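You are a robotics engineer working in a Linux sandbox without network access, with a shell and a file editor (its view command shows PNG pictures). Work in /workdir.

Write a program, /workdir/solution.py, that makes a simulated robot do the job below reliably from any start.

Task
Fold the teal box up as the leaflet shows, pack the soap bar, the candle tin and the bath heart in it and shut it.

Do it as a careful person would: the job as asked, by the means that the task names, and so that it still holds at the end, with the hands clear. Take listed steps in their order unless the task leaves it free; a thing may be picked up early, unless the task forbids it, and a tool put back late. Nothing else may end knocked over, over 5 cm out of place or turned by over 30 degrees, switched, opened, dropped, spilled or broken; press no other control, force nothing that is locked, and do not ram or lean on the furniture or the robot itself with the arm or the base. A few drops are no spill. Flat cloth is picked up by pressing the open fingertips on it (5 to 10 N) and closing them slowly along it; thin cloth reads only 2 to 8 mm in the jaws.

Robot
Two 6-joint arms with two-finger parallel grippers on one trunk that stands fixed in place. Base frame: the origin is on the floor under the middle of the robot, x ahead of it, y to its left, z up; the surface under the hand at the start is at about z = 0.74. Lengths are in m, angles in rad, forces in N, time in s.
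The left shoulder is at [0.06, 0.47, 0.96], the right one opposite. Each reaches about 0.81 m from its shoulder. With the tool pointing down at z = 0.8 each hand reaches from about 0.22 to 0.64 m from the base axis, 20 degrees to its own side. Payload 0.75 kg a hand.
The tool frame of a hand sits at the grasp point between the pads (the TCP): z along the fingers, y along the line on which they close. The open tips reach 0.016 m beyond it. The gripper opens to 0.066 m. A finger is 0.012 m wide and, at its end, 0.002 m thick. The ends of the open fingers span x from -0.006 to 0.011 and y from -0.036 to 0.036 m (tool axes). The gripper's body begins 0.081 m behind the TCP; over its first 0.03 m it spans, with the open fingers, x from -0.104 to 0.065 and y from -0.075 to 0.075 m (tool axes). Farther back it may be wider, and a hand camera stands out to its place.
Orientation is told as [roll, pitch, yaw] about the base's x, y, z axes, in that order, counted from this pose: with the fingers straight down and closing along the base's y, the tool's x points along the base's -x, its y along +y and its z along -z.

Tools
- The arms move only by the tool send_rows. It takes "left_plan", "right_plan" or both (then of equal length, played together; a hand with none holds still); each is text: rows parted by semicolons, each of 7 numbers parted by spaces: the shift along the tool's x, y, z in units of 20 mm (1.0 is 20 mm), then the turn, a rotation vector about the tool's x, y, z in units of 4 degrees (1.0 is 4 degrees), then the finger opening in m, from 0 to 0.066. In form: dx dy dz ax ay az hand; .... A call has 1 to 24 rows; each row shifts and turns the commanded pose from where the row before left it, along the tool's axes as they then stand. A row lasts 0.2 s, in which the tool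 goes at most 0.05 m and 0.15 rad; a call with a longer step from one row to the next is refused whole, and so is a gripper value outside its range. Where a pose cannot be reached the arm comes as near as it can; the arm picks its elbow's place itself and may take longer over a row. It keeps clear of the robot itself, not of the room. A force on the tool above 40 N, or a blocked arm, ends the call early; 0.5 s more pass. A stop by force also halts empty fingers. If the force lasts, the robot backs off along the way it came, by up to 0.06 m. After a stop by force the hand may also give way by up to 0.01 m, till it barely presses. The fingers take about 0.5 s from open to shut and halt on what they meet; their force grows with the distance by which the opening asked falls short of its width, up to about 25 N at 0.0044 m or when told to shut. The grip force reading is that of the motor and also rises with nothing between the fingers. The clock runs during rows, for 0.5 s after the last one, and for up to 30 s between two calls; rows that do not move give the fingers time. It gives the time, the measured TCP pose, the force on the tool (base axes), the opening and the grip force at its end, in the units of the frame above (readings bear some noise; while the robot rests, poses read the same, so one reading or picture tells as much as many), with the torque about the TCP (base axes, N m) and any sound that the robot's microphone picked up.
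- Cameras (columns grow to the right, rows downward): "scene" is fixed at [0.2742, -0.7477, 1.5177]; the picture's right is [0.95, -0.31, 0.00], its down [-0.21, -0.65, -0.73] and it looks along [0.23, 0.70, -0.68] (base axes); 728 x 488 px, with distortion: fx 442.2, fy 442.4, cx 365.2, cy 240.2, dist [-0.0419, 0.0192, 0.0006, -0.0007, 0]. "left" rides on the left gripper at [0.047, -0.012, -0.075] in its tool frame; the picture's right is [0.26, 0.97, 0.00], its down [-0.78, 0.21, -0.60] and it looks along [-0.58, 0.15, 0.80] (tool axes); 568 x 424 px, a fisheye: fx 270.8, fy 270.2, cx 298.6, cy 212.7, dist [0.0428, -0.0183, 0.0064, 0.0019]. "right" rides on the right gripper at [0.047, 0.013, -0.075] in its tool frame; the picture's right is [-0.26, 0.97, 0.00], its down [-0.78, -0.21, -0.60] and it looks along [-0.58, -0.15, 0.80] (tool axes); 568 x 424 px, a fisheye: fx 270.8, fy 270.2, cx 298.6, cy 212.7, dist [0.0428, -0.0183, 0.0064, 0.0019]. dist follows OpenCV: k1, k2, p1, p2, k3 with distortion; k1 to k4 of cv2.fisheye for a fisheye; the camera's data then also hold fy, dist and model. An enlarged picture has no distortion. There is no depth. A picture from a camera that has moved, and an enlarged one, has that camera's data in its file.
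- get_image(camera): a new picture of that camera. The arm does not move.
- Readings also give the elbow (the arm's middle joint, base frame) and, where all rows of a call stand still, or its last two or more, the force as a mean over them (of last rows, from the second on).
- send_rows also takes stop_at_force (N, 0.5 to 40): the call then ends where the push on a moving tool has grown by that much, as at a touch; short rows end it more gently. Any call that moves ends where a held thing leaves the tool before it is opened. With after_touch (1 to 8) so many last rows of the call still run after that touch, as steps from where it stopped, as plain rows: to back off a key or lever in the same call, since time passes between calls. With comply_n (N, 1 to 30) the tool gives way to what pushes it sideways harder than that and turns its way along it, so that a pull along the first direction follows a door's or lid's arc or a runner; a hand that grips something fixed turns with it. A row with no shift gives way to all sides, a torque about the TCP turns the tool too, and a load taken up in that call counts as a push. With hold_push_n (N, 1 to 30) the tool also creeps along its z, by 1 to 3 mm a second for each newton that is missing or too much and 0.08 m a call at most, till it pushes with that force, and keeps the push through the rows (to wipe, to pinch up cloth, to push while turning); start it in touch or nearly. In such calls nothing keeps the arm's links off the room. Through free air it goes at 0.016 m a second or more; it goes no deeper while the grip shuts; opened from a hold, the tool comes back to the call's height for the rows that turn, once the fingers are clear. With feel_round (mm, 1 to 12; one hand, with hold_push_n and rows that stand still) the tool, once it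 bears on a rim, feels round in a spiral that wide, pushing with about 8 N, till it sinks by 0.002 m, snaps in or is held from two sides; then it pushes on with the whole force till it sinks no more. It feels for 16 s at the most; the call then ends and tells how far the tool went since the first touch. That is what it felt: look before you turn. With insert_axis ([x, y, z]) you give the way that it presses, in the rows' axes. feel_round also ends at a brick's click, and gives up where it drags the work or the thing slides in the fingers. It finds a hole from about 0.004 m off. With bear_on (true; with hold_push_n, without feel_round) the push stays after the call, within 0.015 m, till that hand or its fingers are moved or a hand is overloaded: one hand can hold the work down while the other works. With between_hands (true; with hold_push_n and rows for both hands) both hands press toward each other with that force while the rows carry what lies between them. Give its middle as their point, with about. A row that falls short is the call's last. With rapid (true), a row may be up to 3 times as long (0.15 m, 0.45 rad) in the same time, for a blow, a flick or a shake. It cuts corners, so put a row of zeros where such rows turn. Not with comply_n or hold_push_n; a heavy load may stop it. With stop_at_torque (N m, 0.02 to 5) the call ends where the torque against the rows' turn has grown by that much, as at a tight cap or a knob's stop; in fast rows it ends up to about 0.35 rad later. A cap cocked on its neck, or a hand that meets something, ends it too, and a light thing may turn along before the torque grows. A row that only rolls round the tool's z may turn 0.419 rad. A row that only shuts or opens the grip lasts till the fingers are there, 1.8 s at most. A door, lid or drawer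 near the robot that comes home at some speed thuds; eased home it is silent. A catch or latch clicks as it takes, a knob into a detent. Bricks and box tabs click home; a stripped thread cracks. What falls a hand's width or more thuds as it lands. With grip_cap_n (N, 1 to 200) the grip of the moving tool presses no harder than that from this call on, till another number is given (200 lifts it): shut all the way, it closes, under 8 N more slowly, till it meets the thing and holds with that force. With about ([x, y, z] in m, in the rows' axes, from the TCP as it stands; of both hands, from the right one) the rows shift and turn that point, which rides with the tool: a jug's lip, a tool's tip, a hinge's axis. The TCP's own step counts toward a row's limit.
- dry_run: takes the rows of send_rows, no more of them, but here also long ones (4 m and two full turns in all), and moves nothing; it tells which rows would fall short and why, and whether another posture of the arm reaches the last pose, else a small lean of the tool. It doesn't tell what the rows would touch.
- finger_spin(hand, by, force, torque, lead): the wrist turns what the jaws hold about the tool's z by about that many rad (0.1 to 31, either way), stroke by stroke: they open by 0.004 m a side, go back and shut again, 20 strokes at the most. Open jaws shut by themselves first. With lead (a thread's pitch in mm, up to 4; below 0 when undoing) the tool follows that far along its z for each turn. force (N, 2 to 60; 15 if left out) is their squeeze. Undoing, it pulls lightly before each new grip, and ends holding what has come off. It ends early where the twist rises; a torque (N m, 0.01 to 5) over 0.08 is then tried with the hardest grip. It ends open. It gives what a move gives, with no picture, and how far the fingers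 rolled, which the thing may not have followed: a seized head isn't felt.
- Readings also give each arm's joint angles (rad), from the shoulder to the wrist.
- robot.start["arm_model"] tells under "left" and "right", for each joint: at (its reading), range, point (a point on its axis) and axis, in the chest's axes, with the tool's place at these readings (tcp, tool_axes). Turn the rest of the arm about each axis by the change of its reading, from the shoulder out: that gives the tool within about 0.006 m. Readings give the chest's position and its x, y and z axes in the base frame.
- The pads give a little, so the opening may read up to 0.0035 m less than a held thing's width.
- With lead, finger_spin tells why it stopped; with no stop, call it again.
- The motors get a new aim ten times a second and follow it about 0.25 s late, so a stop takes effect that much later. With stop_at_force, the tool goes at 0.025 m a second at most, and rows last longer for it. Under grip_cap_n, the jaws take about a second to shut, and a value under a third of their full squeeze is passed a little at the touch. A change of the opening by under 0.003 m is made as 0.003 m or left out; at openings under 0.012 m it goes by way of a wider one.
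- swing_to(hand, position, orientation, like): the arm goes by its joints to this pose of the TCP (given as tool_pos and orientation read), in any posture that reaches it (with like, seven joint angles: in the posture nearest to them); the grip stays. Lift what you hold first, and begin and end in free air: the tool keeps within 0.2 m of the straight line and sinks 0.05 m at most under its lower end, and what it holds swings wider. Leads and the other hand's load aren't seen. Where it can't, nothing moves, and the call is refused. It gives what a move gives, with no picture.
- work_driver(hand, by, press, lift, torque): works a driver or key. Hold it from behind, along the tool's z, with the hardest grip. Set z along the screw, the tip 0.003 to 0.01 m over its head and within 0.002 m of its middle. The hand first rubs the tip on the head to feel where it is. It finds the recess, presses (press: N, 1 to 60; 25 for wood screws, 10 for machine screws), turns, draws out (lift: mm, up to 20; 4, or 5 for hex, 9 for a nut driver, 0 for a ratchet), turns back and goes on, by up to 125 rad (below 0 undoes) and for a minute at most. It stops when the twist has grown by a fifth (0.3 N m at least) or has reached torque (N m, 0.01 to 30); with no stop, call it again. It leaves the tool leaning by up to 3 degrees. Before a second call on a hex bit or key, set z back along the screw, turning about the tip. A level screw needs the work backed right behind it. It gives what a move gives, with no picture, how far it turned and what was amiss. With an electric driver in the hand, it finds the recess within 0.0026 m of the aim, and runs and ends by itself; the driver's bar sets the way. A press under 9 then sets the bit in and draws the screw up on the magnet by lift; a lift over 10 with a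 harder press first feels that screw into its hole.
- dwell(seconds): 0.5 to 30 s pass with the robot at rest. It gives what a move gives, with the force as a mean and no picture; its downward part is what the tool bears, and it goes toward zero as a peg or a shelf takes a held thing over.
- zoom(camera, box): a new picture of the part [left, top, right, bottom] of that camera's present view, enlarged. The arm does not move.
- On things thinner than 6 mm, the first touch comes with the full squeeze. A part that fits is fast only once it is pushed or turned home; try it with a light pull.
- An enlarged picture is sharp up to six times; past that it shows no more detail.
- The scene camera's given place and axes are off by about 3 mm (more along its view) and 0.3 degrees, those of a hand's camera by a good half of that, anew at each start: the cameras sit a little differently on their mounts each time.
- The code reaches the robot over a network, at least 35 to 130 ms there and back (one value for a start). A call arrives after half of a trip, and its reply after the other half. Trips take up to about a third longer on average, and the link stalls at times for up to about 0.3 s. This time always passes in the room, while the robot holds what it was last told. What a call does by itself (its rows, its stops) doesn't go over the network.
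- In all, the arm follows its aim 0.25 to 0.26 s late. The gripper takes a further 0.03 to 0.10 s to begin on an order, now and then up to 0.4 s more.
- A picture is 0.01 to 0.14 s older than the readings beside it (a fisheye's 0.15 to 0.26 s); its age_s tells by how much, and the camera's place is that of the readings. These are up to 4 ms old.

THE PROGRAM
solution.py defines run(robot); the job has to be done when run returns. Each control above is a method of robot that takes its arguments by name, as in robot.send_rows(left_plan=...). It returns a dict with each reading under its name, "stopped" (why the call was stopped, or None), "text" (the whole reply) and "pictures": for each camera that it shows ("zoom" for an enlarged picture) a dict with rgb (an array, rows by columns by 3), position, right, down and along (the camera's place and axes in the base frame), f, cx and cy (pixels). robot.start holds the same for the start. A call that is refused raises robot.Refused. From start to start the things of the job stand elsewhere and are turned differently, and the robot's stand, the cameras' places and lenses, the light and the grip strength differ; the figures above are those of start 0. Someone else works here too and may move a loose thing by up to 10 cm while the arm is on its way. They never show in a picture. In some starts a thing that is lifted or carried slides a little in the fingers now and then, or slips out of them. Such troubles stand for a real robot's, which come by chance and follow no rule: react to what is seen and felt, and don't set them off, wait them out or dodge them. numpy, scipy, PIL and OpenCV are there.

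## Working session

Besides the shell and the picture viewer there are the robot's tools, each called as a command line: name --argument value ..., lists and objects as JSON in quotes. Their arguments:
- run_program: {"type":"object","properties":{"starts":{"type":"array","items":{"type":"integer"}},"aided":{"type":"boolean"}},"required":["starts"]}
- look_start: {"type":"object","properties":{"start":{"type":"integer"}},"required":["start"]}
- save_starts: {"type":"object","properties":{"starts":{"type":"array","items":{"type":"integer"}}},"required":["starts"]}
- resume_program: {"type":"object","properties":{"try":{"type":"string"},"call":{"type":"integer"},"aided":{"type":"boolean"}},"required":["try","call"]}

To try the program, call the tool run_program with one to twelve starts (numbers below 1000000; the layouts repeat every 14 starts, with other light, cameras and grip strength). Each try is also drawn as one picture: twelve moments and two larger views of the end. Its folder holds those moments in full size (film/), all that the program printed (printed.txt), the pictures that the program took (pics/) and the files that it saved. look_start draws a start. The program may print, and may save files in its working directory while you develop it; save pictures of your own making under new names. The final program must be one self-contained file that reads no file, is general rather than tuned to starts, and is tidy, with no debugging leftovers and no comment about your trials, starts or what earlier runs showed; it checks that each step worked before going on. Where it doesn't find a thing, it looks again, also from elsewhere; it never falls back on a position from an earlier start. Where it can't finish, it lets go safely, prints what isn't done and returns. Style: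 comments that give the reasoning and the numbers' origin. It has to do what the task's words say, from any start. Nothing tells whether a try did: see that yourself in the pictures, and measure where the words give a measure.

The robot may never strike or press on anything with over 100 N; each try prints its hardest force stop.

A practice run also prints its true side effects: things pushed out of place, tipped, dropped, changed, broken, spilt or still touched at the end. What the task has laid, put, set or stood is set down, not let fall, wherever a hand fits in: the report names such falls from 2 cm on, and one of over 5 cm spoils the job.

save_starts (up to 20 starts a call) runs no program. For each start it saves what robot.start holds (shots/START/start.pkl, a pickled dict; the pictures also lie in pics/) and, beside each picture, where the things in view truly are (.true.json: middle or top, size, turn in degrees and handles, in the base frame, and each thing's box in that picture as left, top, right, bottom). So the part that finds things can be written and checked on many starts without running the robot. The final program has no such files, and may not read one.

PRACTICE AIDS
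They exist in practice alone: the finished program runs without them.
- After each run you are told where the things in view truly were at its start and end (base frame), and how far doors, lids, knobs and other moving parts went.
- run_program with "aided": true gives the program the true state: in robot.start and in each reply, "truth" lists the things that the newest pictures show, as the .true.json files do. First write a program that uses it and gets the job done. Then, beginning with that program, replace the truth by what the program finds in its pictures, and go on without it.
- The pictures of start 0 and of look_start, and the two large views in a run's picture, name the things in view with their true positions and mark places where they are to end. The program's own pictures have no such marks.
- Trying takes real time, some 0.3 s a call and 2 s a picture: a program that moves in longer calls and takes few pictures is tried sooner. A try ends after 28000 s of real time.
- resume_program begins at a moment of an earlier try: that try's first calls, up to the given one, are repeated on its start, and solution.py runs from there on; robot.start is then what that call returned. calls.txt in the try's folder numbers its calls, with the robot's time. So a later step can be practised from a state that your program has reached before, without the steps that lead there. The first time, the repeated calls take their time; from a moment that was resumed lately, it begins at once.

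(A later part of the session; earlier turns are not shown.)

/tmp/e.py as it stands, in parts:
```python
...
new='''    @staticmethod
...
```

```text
truly, at the start (base frame, m): teal box middle [0.327, 0.05, 0.741], turned 176.0 degrees; soap bar middle [0.234, 0.406, 0.752], turned -56.0 degrees; teal box inside top [0.327, 0.049, 0.743], turned 176.0 degrees; candle tin middle [0.408, -0.341, 0.753], turned 153.0 degrees; bath heart middle [0.516, 0.257, 0.751], turned -151.0 degrees; teal box back wall middle [0.318, -0.067, 0.741], turned to -0.0 degrees (shut 90.0, open 0.0); teal box right back ear middle [0.207, -0.058, 0.741], turned to 0.0 degrees (shut 90.0, open 0.0); teal box lid middle [0.311, -0.178, 0.741], turned to 0.0 degrees (shut 90.0, open 0.0); teal box right lid wing middle [0.209, -0.174, 0.741], turned to 0.0 degrees (shut 90.0, open 0.0); teal box right side middle [0.215, 0.058, 0.741], turned to 0.0 degrees (shut 90.0, open 0.0); teal box left back ear middle [0.43, -0.074, 0.741], turned to 0.0 degrees (shut 90.0, open 0.0); teal box left lid wing middle [0.412, -0.189, 0.741], turned to 0.0 degrees (shut 90.0, open 0.0); teal box left side middle [0.439, 0.043, 0.741], turned to 0.0 degrees (shut 90.0, open 0.0); teal box inner wall middle [0.339, 0.225, 0.741], turned to 0.0 degrees (shut 90.0, open 0.0); teal box lid flap middle [0.303, -0.285, 0.741], turned to 0.0 degrees (shut 90.0, open 0.0); teal box wall top middle [0.337, 0.196, 0.741], turned to -0.0 degrees (shut 90.0, open 0.0)
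truly, at the end (base frame, m): teal box wall top middle [0.398, 0.111, 0.792], turned to 94.0 degrees (shut 90.0, open 0.0); teal box front wall middle [0.399, 0.114, 0.767], turned to 89.5 degrees (shut 90.0, open 0.0); teal box lid flap middle [0.398, 0.103, 0.77], turned to 86.9 degrees (shut 90.0, open 0.0); teal box inner wall middle [0.398, 0.107, 0.767], turned to 85.2 degrees (shut 90.0, open 0.0); teal box lid middle [0.393, 0.015, 0.792], turned to 92.8 degrees (shut 90.0, open 0.0); teal box right side middle [0.307, 0.027, 0.767], turned to 89.7 degrees (shut 90.0, open 0.0); teal box left side middle [0.479, 0.017, 0.767], turned to 91.4 degrees (shut 90.0, open 0.0); teal box back wall middle [0.388, -0.07, 0.767], turned to 87.7 degrees (shut 90.0, open 0.0)
truly, parts that move: teal box back wall turns from 90 (shut) to 0 (open) degrees: -0 at the start, -0.2 to 90.5 on the way, 87.7 at the end; teal box right back ear turns from 90 (shut) to 0 (open) degrees: 0 at the start, -71.5 to 172 on the way, 91.1 at the end; teal box lid turns from 90 (shut) to 0 (open) degrees: 0 at the start, 0 to 92.8 on the way, 92.8 at the end; teal box right lid wing turns from 90 (shut) to 0 (open) degrees: 0 at the start, 0 to 168.7 on the way, 97.4 at the end; teal box right side turns from 90 (shut) to 0 (open) degrees: 0 at the start, 0 to 158.8 on the way, 89.7 at the end; teal box left back ear turns from 90 (shut) to 0 (open) degrees: 0 at the start, -74.4 to 172 on the way, 91.1 at the end; teal box left lid wing turns from 90 (shut) to 0 (open) degrees: 0 at the start, -0.7 to 172 on the way, 96.3 at the end; teal box left side turns from 90 (shut) to 0 (open) degrees: 0 at the start, 0 to 159.7 on the way, 91.4 at the end
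Backing off: stopped in row 4 (left hand): the held thing left the tool; the commanded pose is now the measured one.
Backing off: stopped in row 4 (left hand): the held thing left the tool; the commanded pose is now the measured one.
Backing off: the jaws missed the soap bar.
The box is folded, packed and shut.

start 259: the program ran to its end; ended at 1068 s after 505 calls; force stops 0; side effects: none; picture: runs/110_start259/film.png
truly, at the start (base frame, m): teal box middle [0.377, 0.031, 0.741], turned 171.0 degrees; soap bar middle [0.629, 0.256, 0.752], turned -62.0 degrees; teal box inside top [0.377, 0.03, 0.743], turned 171.0 degrees; candle tin middle [0.544, -0.276, 0.753], turned -43.0 degrees; bath heart middle [0.403, 0.335, 0.751], turned -8.0 degrees; teal box inner wall middle [0.404, 0.204, 0.741], turned to 0.0 degrees (shut 90.0, open 0.0); teal box wall top middle [0.4, 0.176, 0.741], turned to -0.0 degrees (shut 90.0, open 0.0); teal box back wall middle [0.36, -0.084, 0.741], turned to -0.0 degrees (shut 90.0, open 0.0); teal box right front ear middle [0.285, 0.165, 0.741], turned to -0.0 degrees (shut 90.0, open 0.0); teal box front wall middle [0.395, 0.147, 0.741], turned to -0.0 degrees (shut 90.0, open 0.0); teal box right back ear middle [0.249, -0.067, 0.741], turned to 0.0 degrees (shut 90.0, open 0.0); teal box lid middle [0.343, -0.195, 0.741], turned to 0.0 degrees (shut 90.0, open 0.0); teal box right lid wing middle [0.241, -0.183, 0.741], turned to 0.0 degrees (shut 90.0, open 0.0); teal box left back ear middle [0.47, -0.101, 0.741], turned to 0.0 degrees (shut 90.0, open 0.0); teal box left lid wing middle [0.443, -0.214, 0.741], turned to 0.0 degrees (shut 90.0, open 0.0); teal box right side middle [0.267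, 0.048, 0.741], turned to 0.0 degrees (shut 90.0, open 0.0)
truly, at the end (base frame, m): teal box wall top middle [0.356, 0.131, 0.792], turned to 94.0 degrees (shut 90.0, open 0.0); teal box lid flap middle [0.356, 0.123, 0.771], turned to 87.2 degrees (shut 90.0, open 0.0); teal box front wall middle [0.356, 0.134, 0.767], turned to 89.5 degrees (shut 90.0, open 0.0); teal box inner wall middle [0.356, 0.127, 0.767], turned to 85.2 degrees (shut 90.0, open 0.0); teal box lid middle [0.357, 0.036, 0.792], turned to 92.4 degrees (shut 90.0, open 0.0); teal box right lid wing middle [0.275, 0.038, 0.772], turned to 89.0 degrees (shut 90.0, open 0.0); teal box left side middle [0.443, 0.043, 0.767], turned to 91.3 degrees (shut 90.0, open 0.0); teal box right side middle [0.271, 0.042, 0.767], turned to 90.2 degrees (shut 90.0, open 0.0); teal box back wall middle [0.358, -0.05, 0.767], turned to 87.6 degrees (shut 90.0, open 0.0)
truly, parts that move: teal box inner wall turns from 90 (shut) to 0 (open) degrees: 0 at the start, 0 to 110.4 on the way, 85.2 at the end; teal box wall top turns from 90 (shut) to 0 (open) degrees: -0 at the start, -0 to 97.8 on the way, 94 at the end; teal box back wall turns from 90 (shut) to 0 (open) degrees: -0 at the start, -0.9 to 90.5 on the way, 87.6 at the end; teal box right front ear turns from 90 (shut) to 0 (open) degrees: -0 at the start, -72.5 to 172 on the way, 89.6 at the end; teal box front wall turns from 90 (shut) to 0 (open) degrees: -0 at the start, -0.1 to 90.7 on the way, 89.5 at the end; teal box right back ear turns from 90 (shut) to 0 (open) degrees: 0 at the start, -72.5 to 172 on the way, 90.2 at the end; teal box lid turns from 90 (shut) to 0 (open) degrees: 0 at the start, -0.1 to 92.4 on the way, 92.4 at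 the end; teal box right lid wing turns from 90 (shut) to 0 (open) degrees: 0 at the start, 0 to 160.8 on the way, 89 at the end
Backing off: the jaws missed the bath heart.
The box is folded, packed and shut.
```

```bash
cd /workdir && cmp solution.py final_110.py && echo same && ls runs | tail -15 && ls runs/110_start248 && ls runs/110_start248/pics | tail -12 && wc solution.py
```

```text
same
107_start241
108_start239
109_start235
110_start248
110_start249
110_start250
110_start251
110_start252
110_start253
110_start254
110_start255
110_start256
110_start257
110_start258
110_start259
calls.txt
film
film.png
pics
printed.txt
solution.py
558_left.json
558_left.png
560_left.json
560_left.png
561_right.json
561_right.png
563_right.json
563_right.png
590_left.json
590_left.png
591_right.json
591_right.png
  2481  16741 133990 solution.py
```

```bash
cd /workdir && for s in 248 249 250 251 252 253 254 255 256 257 258 259; do echo "== $s: $(ls runs/110_start$s/pics/*.png | tail -8 | xargs -n1 basename | tr '\n' ' ')"; tail -3 runs/110_start$s/printed.txt; cmp runs/110_start$s/solution.py solution.py; done; ls runs/110_start248/film
python3 - <<'E'
import glob
from PIL import Image, ImageDraw
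for k,ss in enumerate([range(248,252),range(252,256),range(256,260)]):
    W,H=426,318
    im=Image.new('RGB',(W*4,H*4))
    for r,s in enumerate(ss):
        p=sorted(glob.glob(f'runs/110_start{s}/pics/*.png'),key=lambda x:int(x.split('/')[-1].split('_')[0]))
        for c,i in enumerate([-5,-4,-2,-1]):
            a=Image.open(p[i]).convert('RGB').resize((W,H))
            ImageDraw.Draw(a).text((4,4),f"{s} {p[i].split('/')[-1]}",fill=(255,255,0))
            im.paste(a,(c*W,r*H))
    im.save(f'pics/chk110_{k}.png')
E
```

```text
== 248: 544_left.png 553_left.png 558_left.png 560_left.png 561_right.png 563_right.png 590_left.png 591_right.png 
The box is folded, packed and shut.
== 249: 563_left.png 573_left.png 578_left.png 581_left.png 582_right.png 585_left.png 612_left.png 613_right.png 
Backing off: the jaws missed the soap bar.
The box is folded, packed and shut.
== 250: 505_left.png 514_left.png 520_left.png 522_left.png 523_right.png 525_right.png 551_left.png 552_right.png 
The box is folded, packed and shut.
== 251: 482_left.png 490_left.png 496_left.png 498_left.png 499_right.png 501_right.png 527_left.png 528_right.png 
The box is folded, packed and shut.
== 252: 479_left.png 487_left.png 493_left.png 496_left.png 497_right.png 499_right.png 525_left.png 526_right.png 
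The box is folded, packed and shut.
== 253: 566_left.png 574_left.png 579_left.png 581_left.png 582_right.png 584_right.png 611_left.png 612_right.png 
The box is folded, packed and shut.
== 254: 505_left.png 513_left.png 520_left.png 522_left.png 523_right.png 525_right.png 552_left.png 553_right.png 
The box is folded, packed and shut.
== 255: 459_left.png 469_left.png 475_left.png 478_left.png 479_right.png 481_left.png 509_left.png 510_right.png 
The box is folded, packed and shut.
== 256: 471_left.png 479_left.png 484_left.png 488_left.png 489_right.png 491_right.png 517_left.png 518_right.png 
The box is folded, packed and shut.
== 257: 492_left.png 501_left.png 507_left.png 509_left.png 510_right.png 512_right.png 538_left.png 539_right.png 
Backing off: a pose is out of reach.
The box is folded, packed and shut.
== 258: 566_left.png 574_left.png 580_left.png 582_left.png 583_right.png 585_right.png 612_left.png 613_right.png 
Backing off: stopped in row 4 (left hand): the held thing left the tool; the commanded pose is now the measured one.
Backing off: the jaws missed the soap bar.
The box is folded, packed and shut.
== 259: 511_left.png 520_left.png 526_left.png 528_left.png 529_right.png 531_right.png 558_left.png 559_right.png 
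Backing off: the jaws missed the bath heart.
The box is folded, packed and shut.
00_0s.png
01_35s.png
02_77s.png
03_119s.png
04_182s.png
05_263s.png
06_371s.png
07_516s.png
08_711s.png
09_837s.png
10_981s.png
11_1113s.png
```

View /workdir/pics/chk110_0.png

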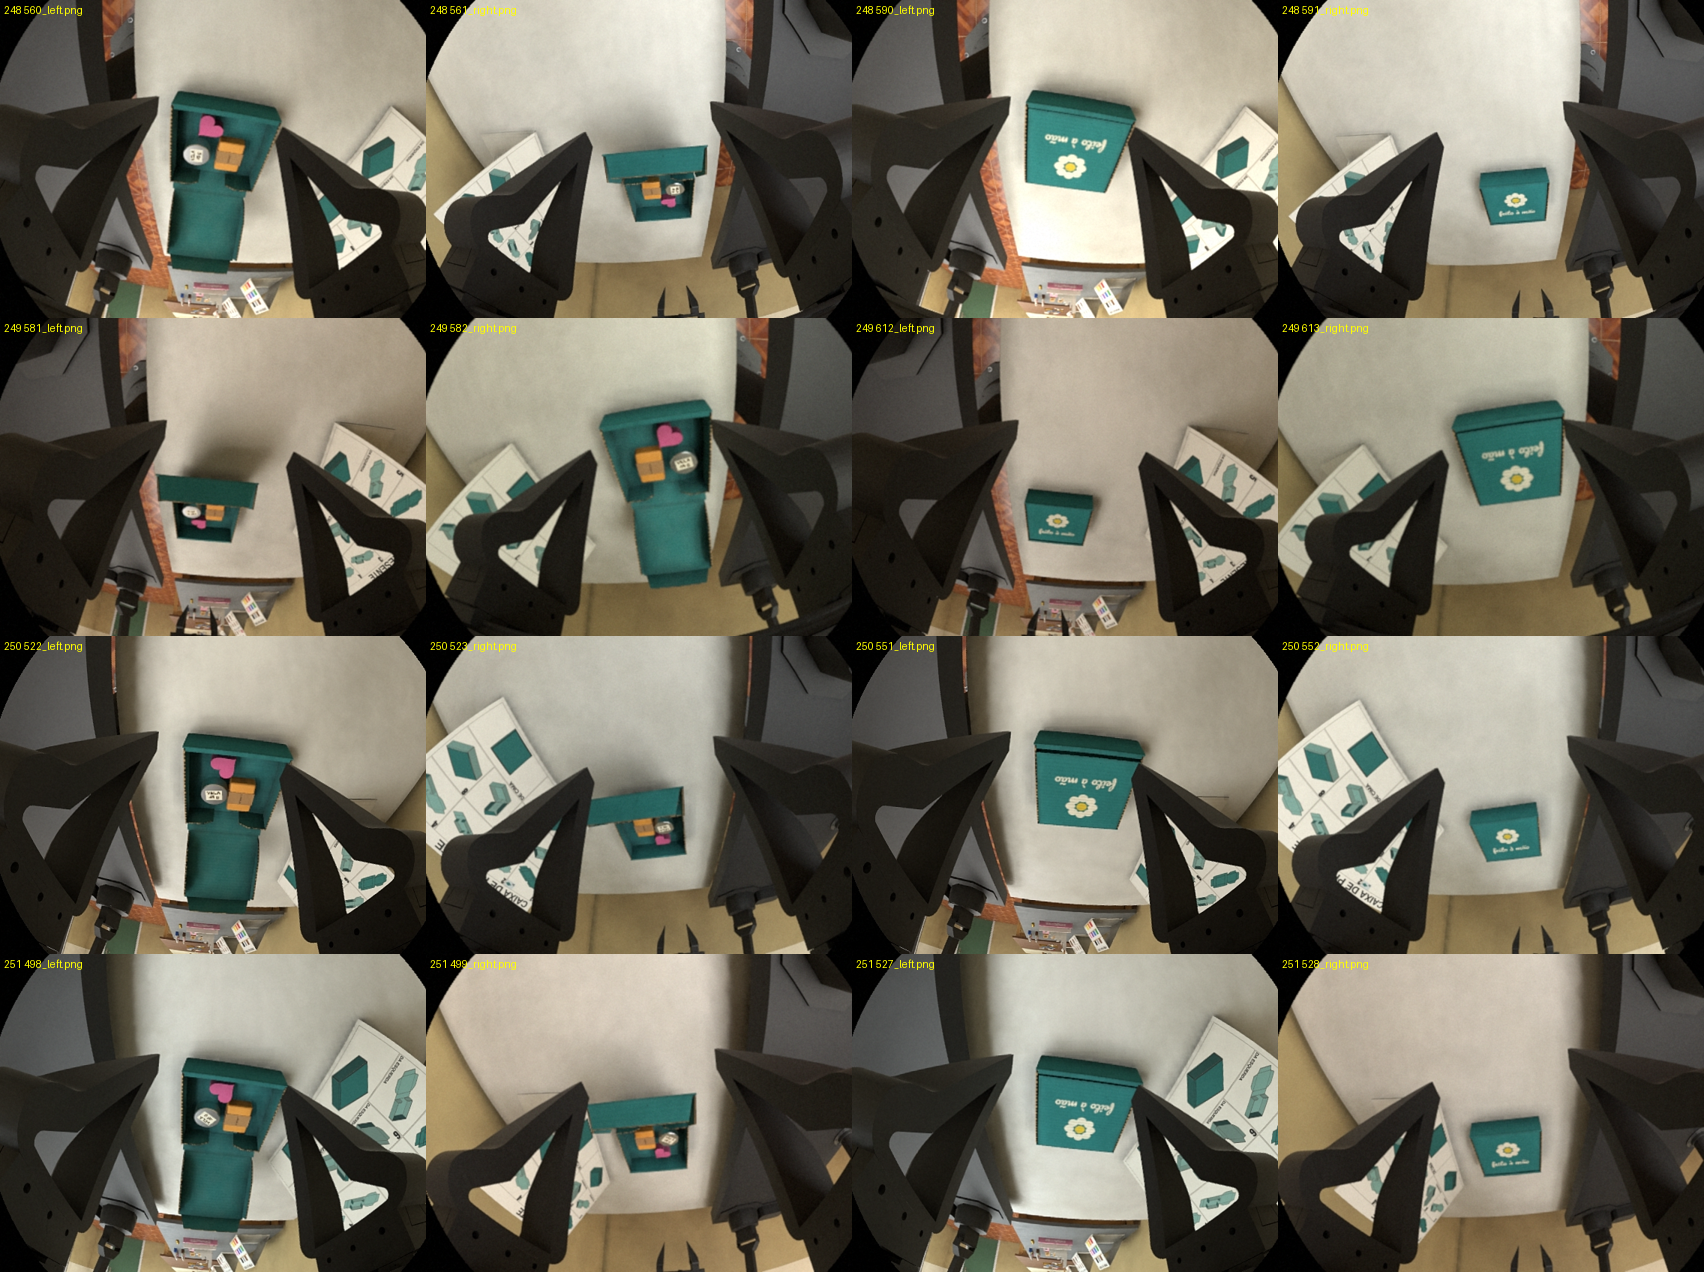

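View /workdir/pics/chk110_1.png

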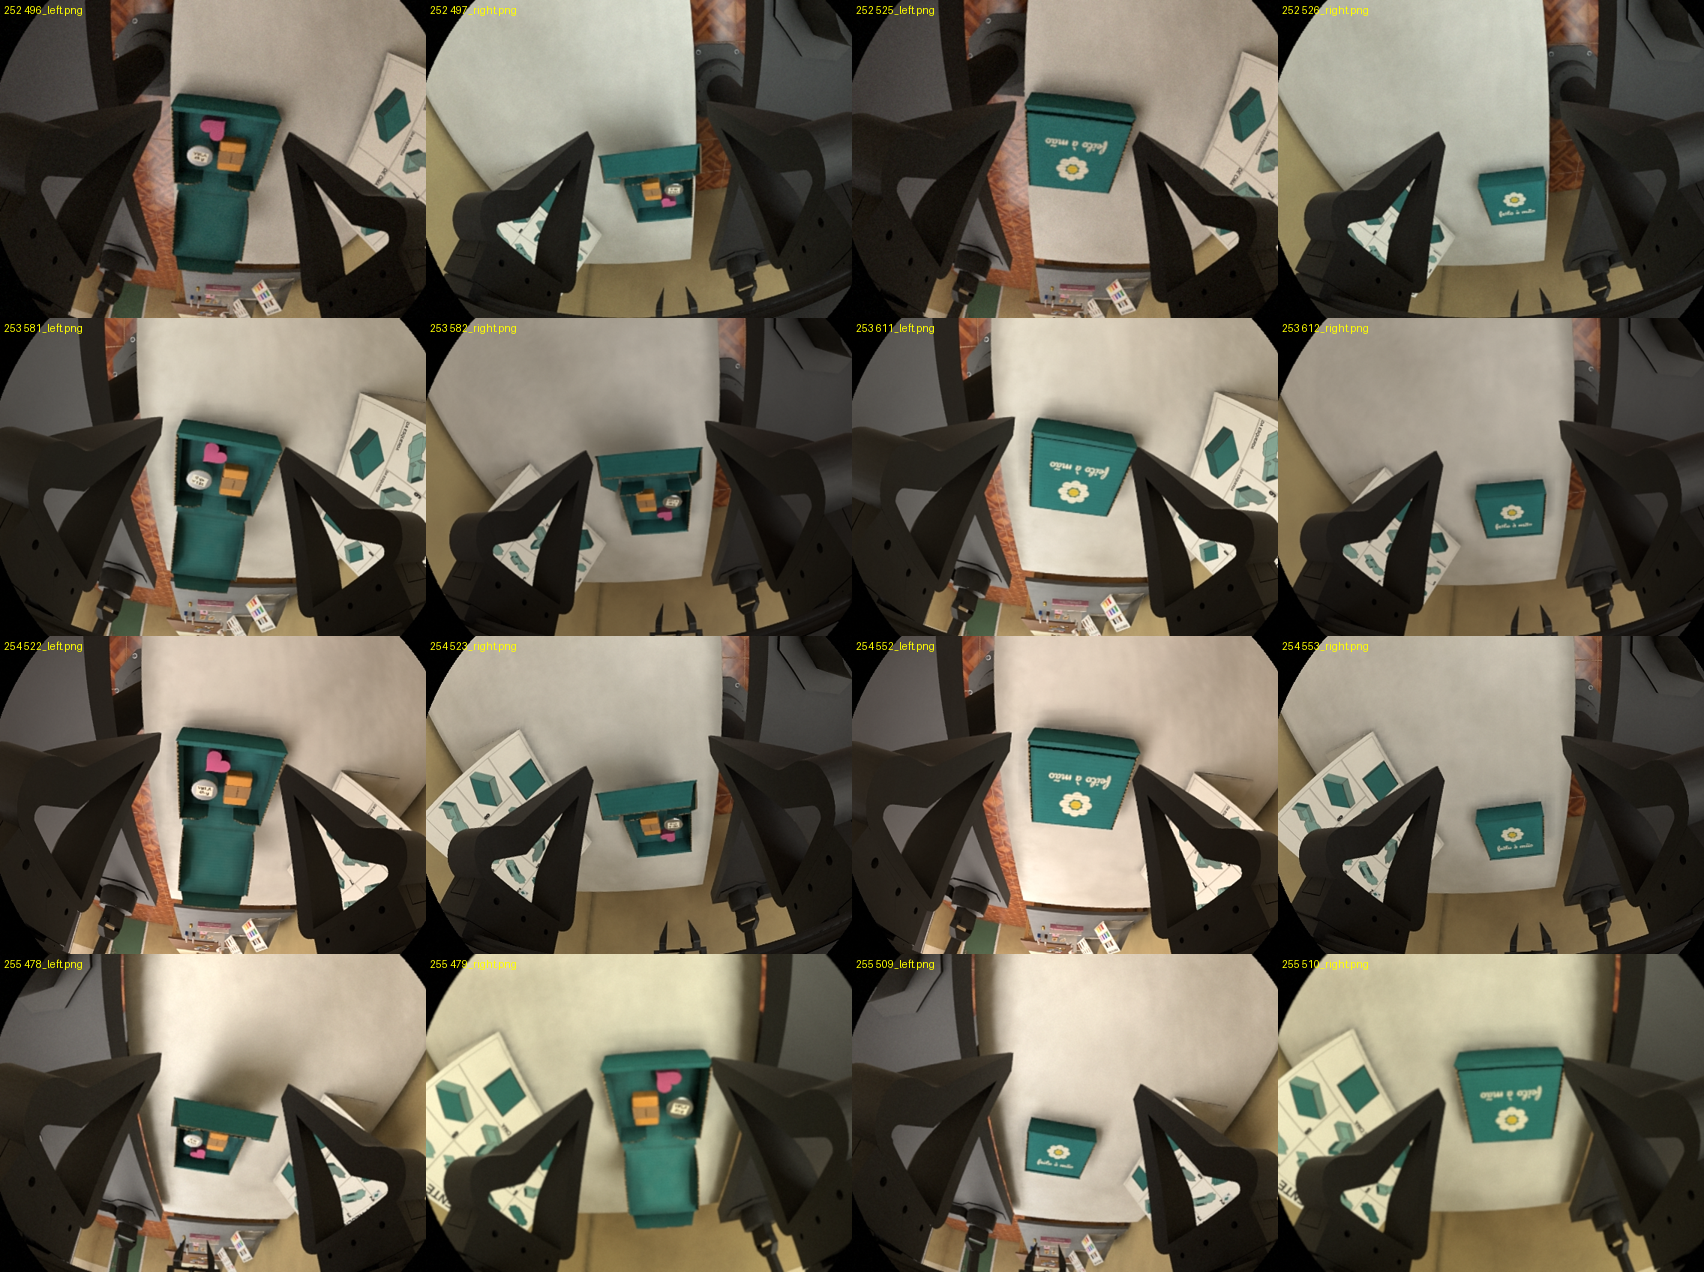

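View /workdir/pics/chk110_2.png

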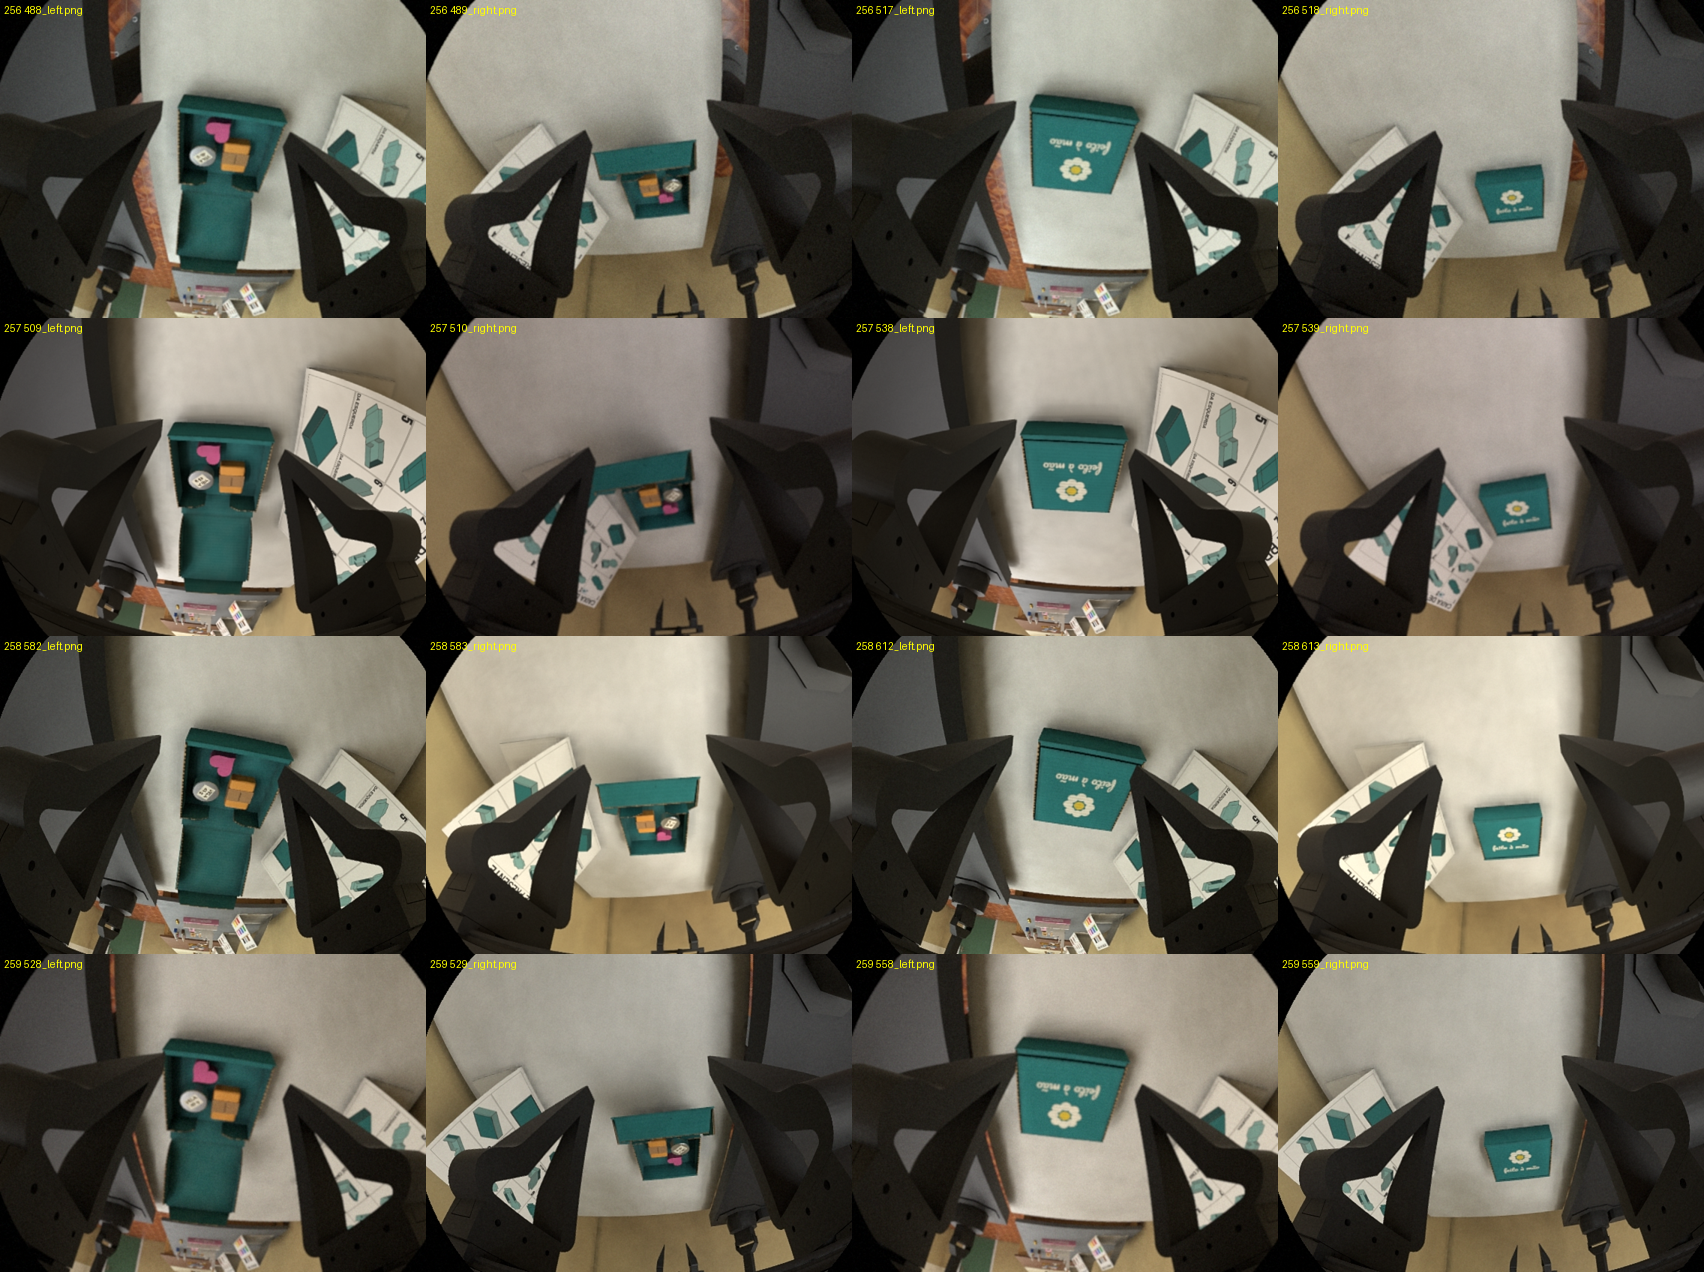

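```bash
cd /workdir && python3 -m py_compile solution.py && grep -nEi "open\(|\.save|imwrite|pickle|truth|debug|trial|earlier run|start [0-9]|TODO" solution.py; echo ---; grep -v "^The box is folded" runs/110_start*/printed.txt
```

```text
420:        todo = list(zip(*(arm.rows(poses[arm.hand][1:] + poses[arm.hand][-1:] * rest) for arm in arms)))
421:        while todo:
423:            todo = self.send(arms, todo, cap, carrying)
431:    def send(self, arms, todo, cap, carrying):
434:        for rows in todo:
685:                  key=lambda trial: comparison.cost(trial) + 0.2 * abs(trial[name] - box[name]))
---
runs/110_start249/printed.txt:Backing off: the jaws missed the soap bar.
runs/110_start257/printed.txt:Backing off: a pose is out of reach.
runs/110_start258/printed.txt:Backing off: stopped in row 4 (left hand): the held thing left the tool; the commanded pose is now the measured one.
runs/110_start258/printed.txt:Backing off: stopped in row 4 (left hand): the held thing left the tool; the commanded pose is now the measured one.
runs/110_start258/printed.txt:Backing off: the jaws missed the soap bar.
runs/110_start259/printed.txt:Backing off: the jaws missed the bath heart.
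```

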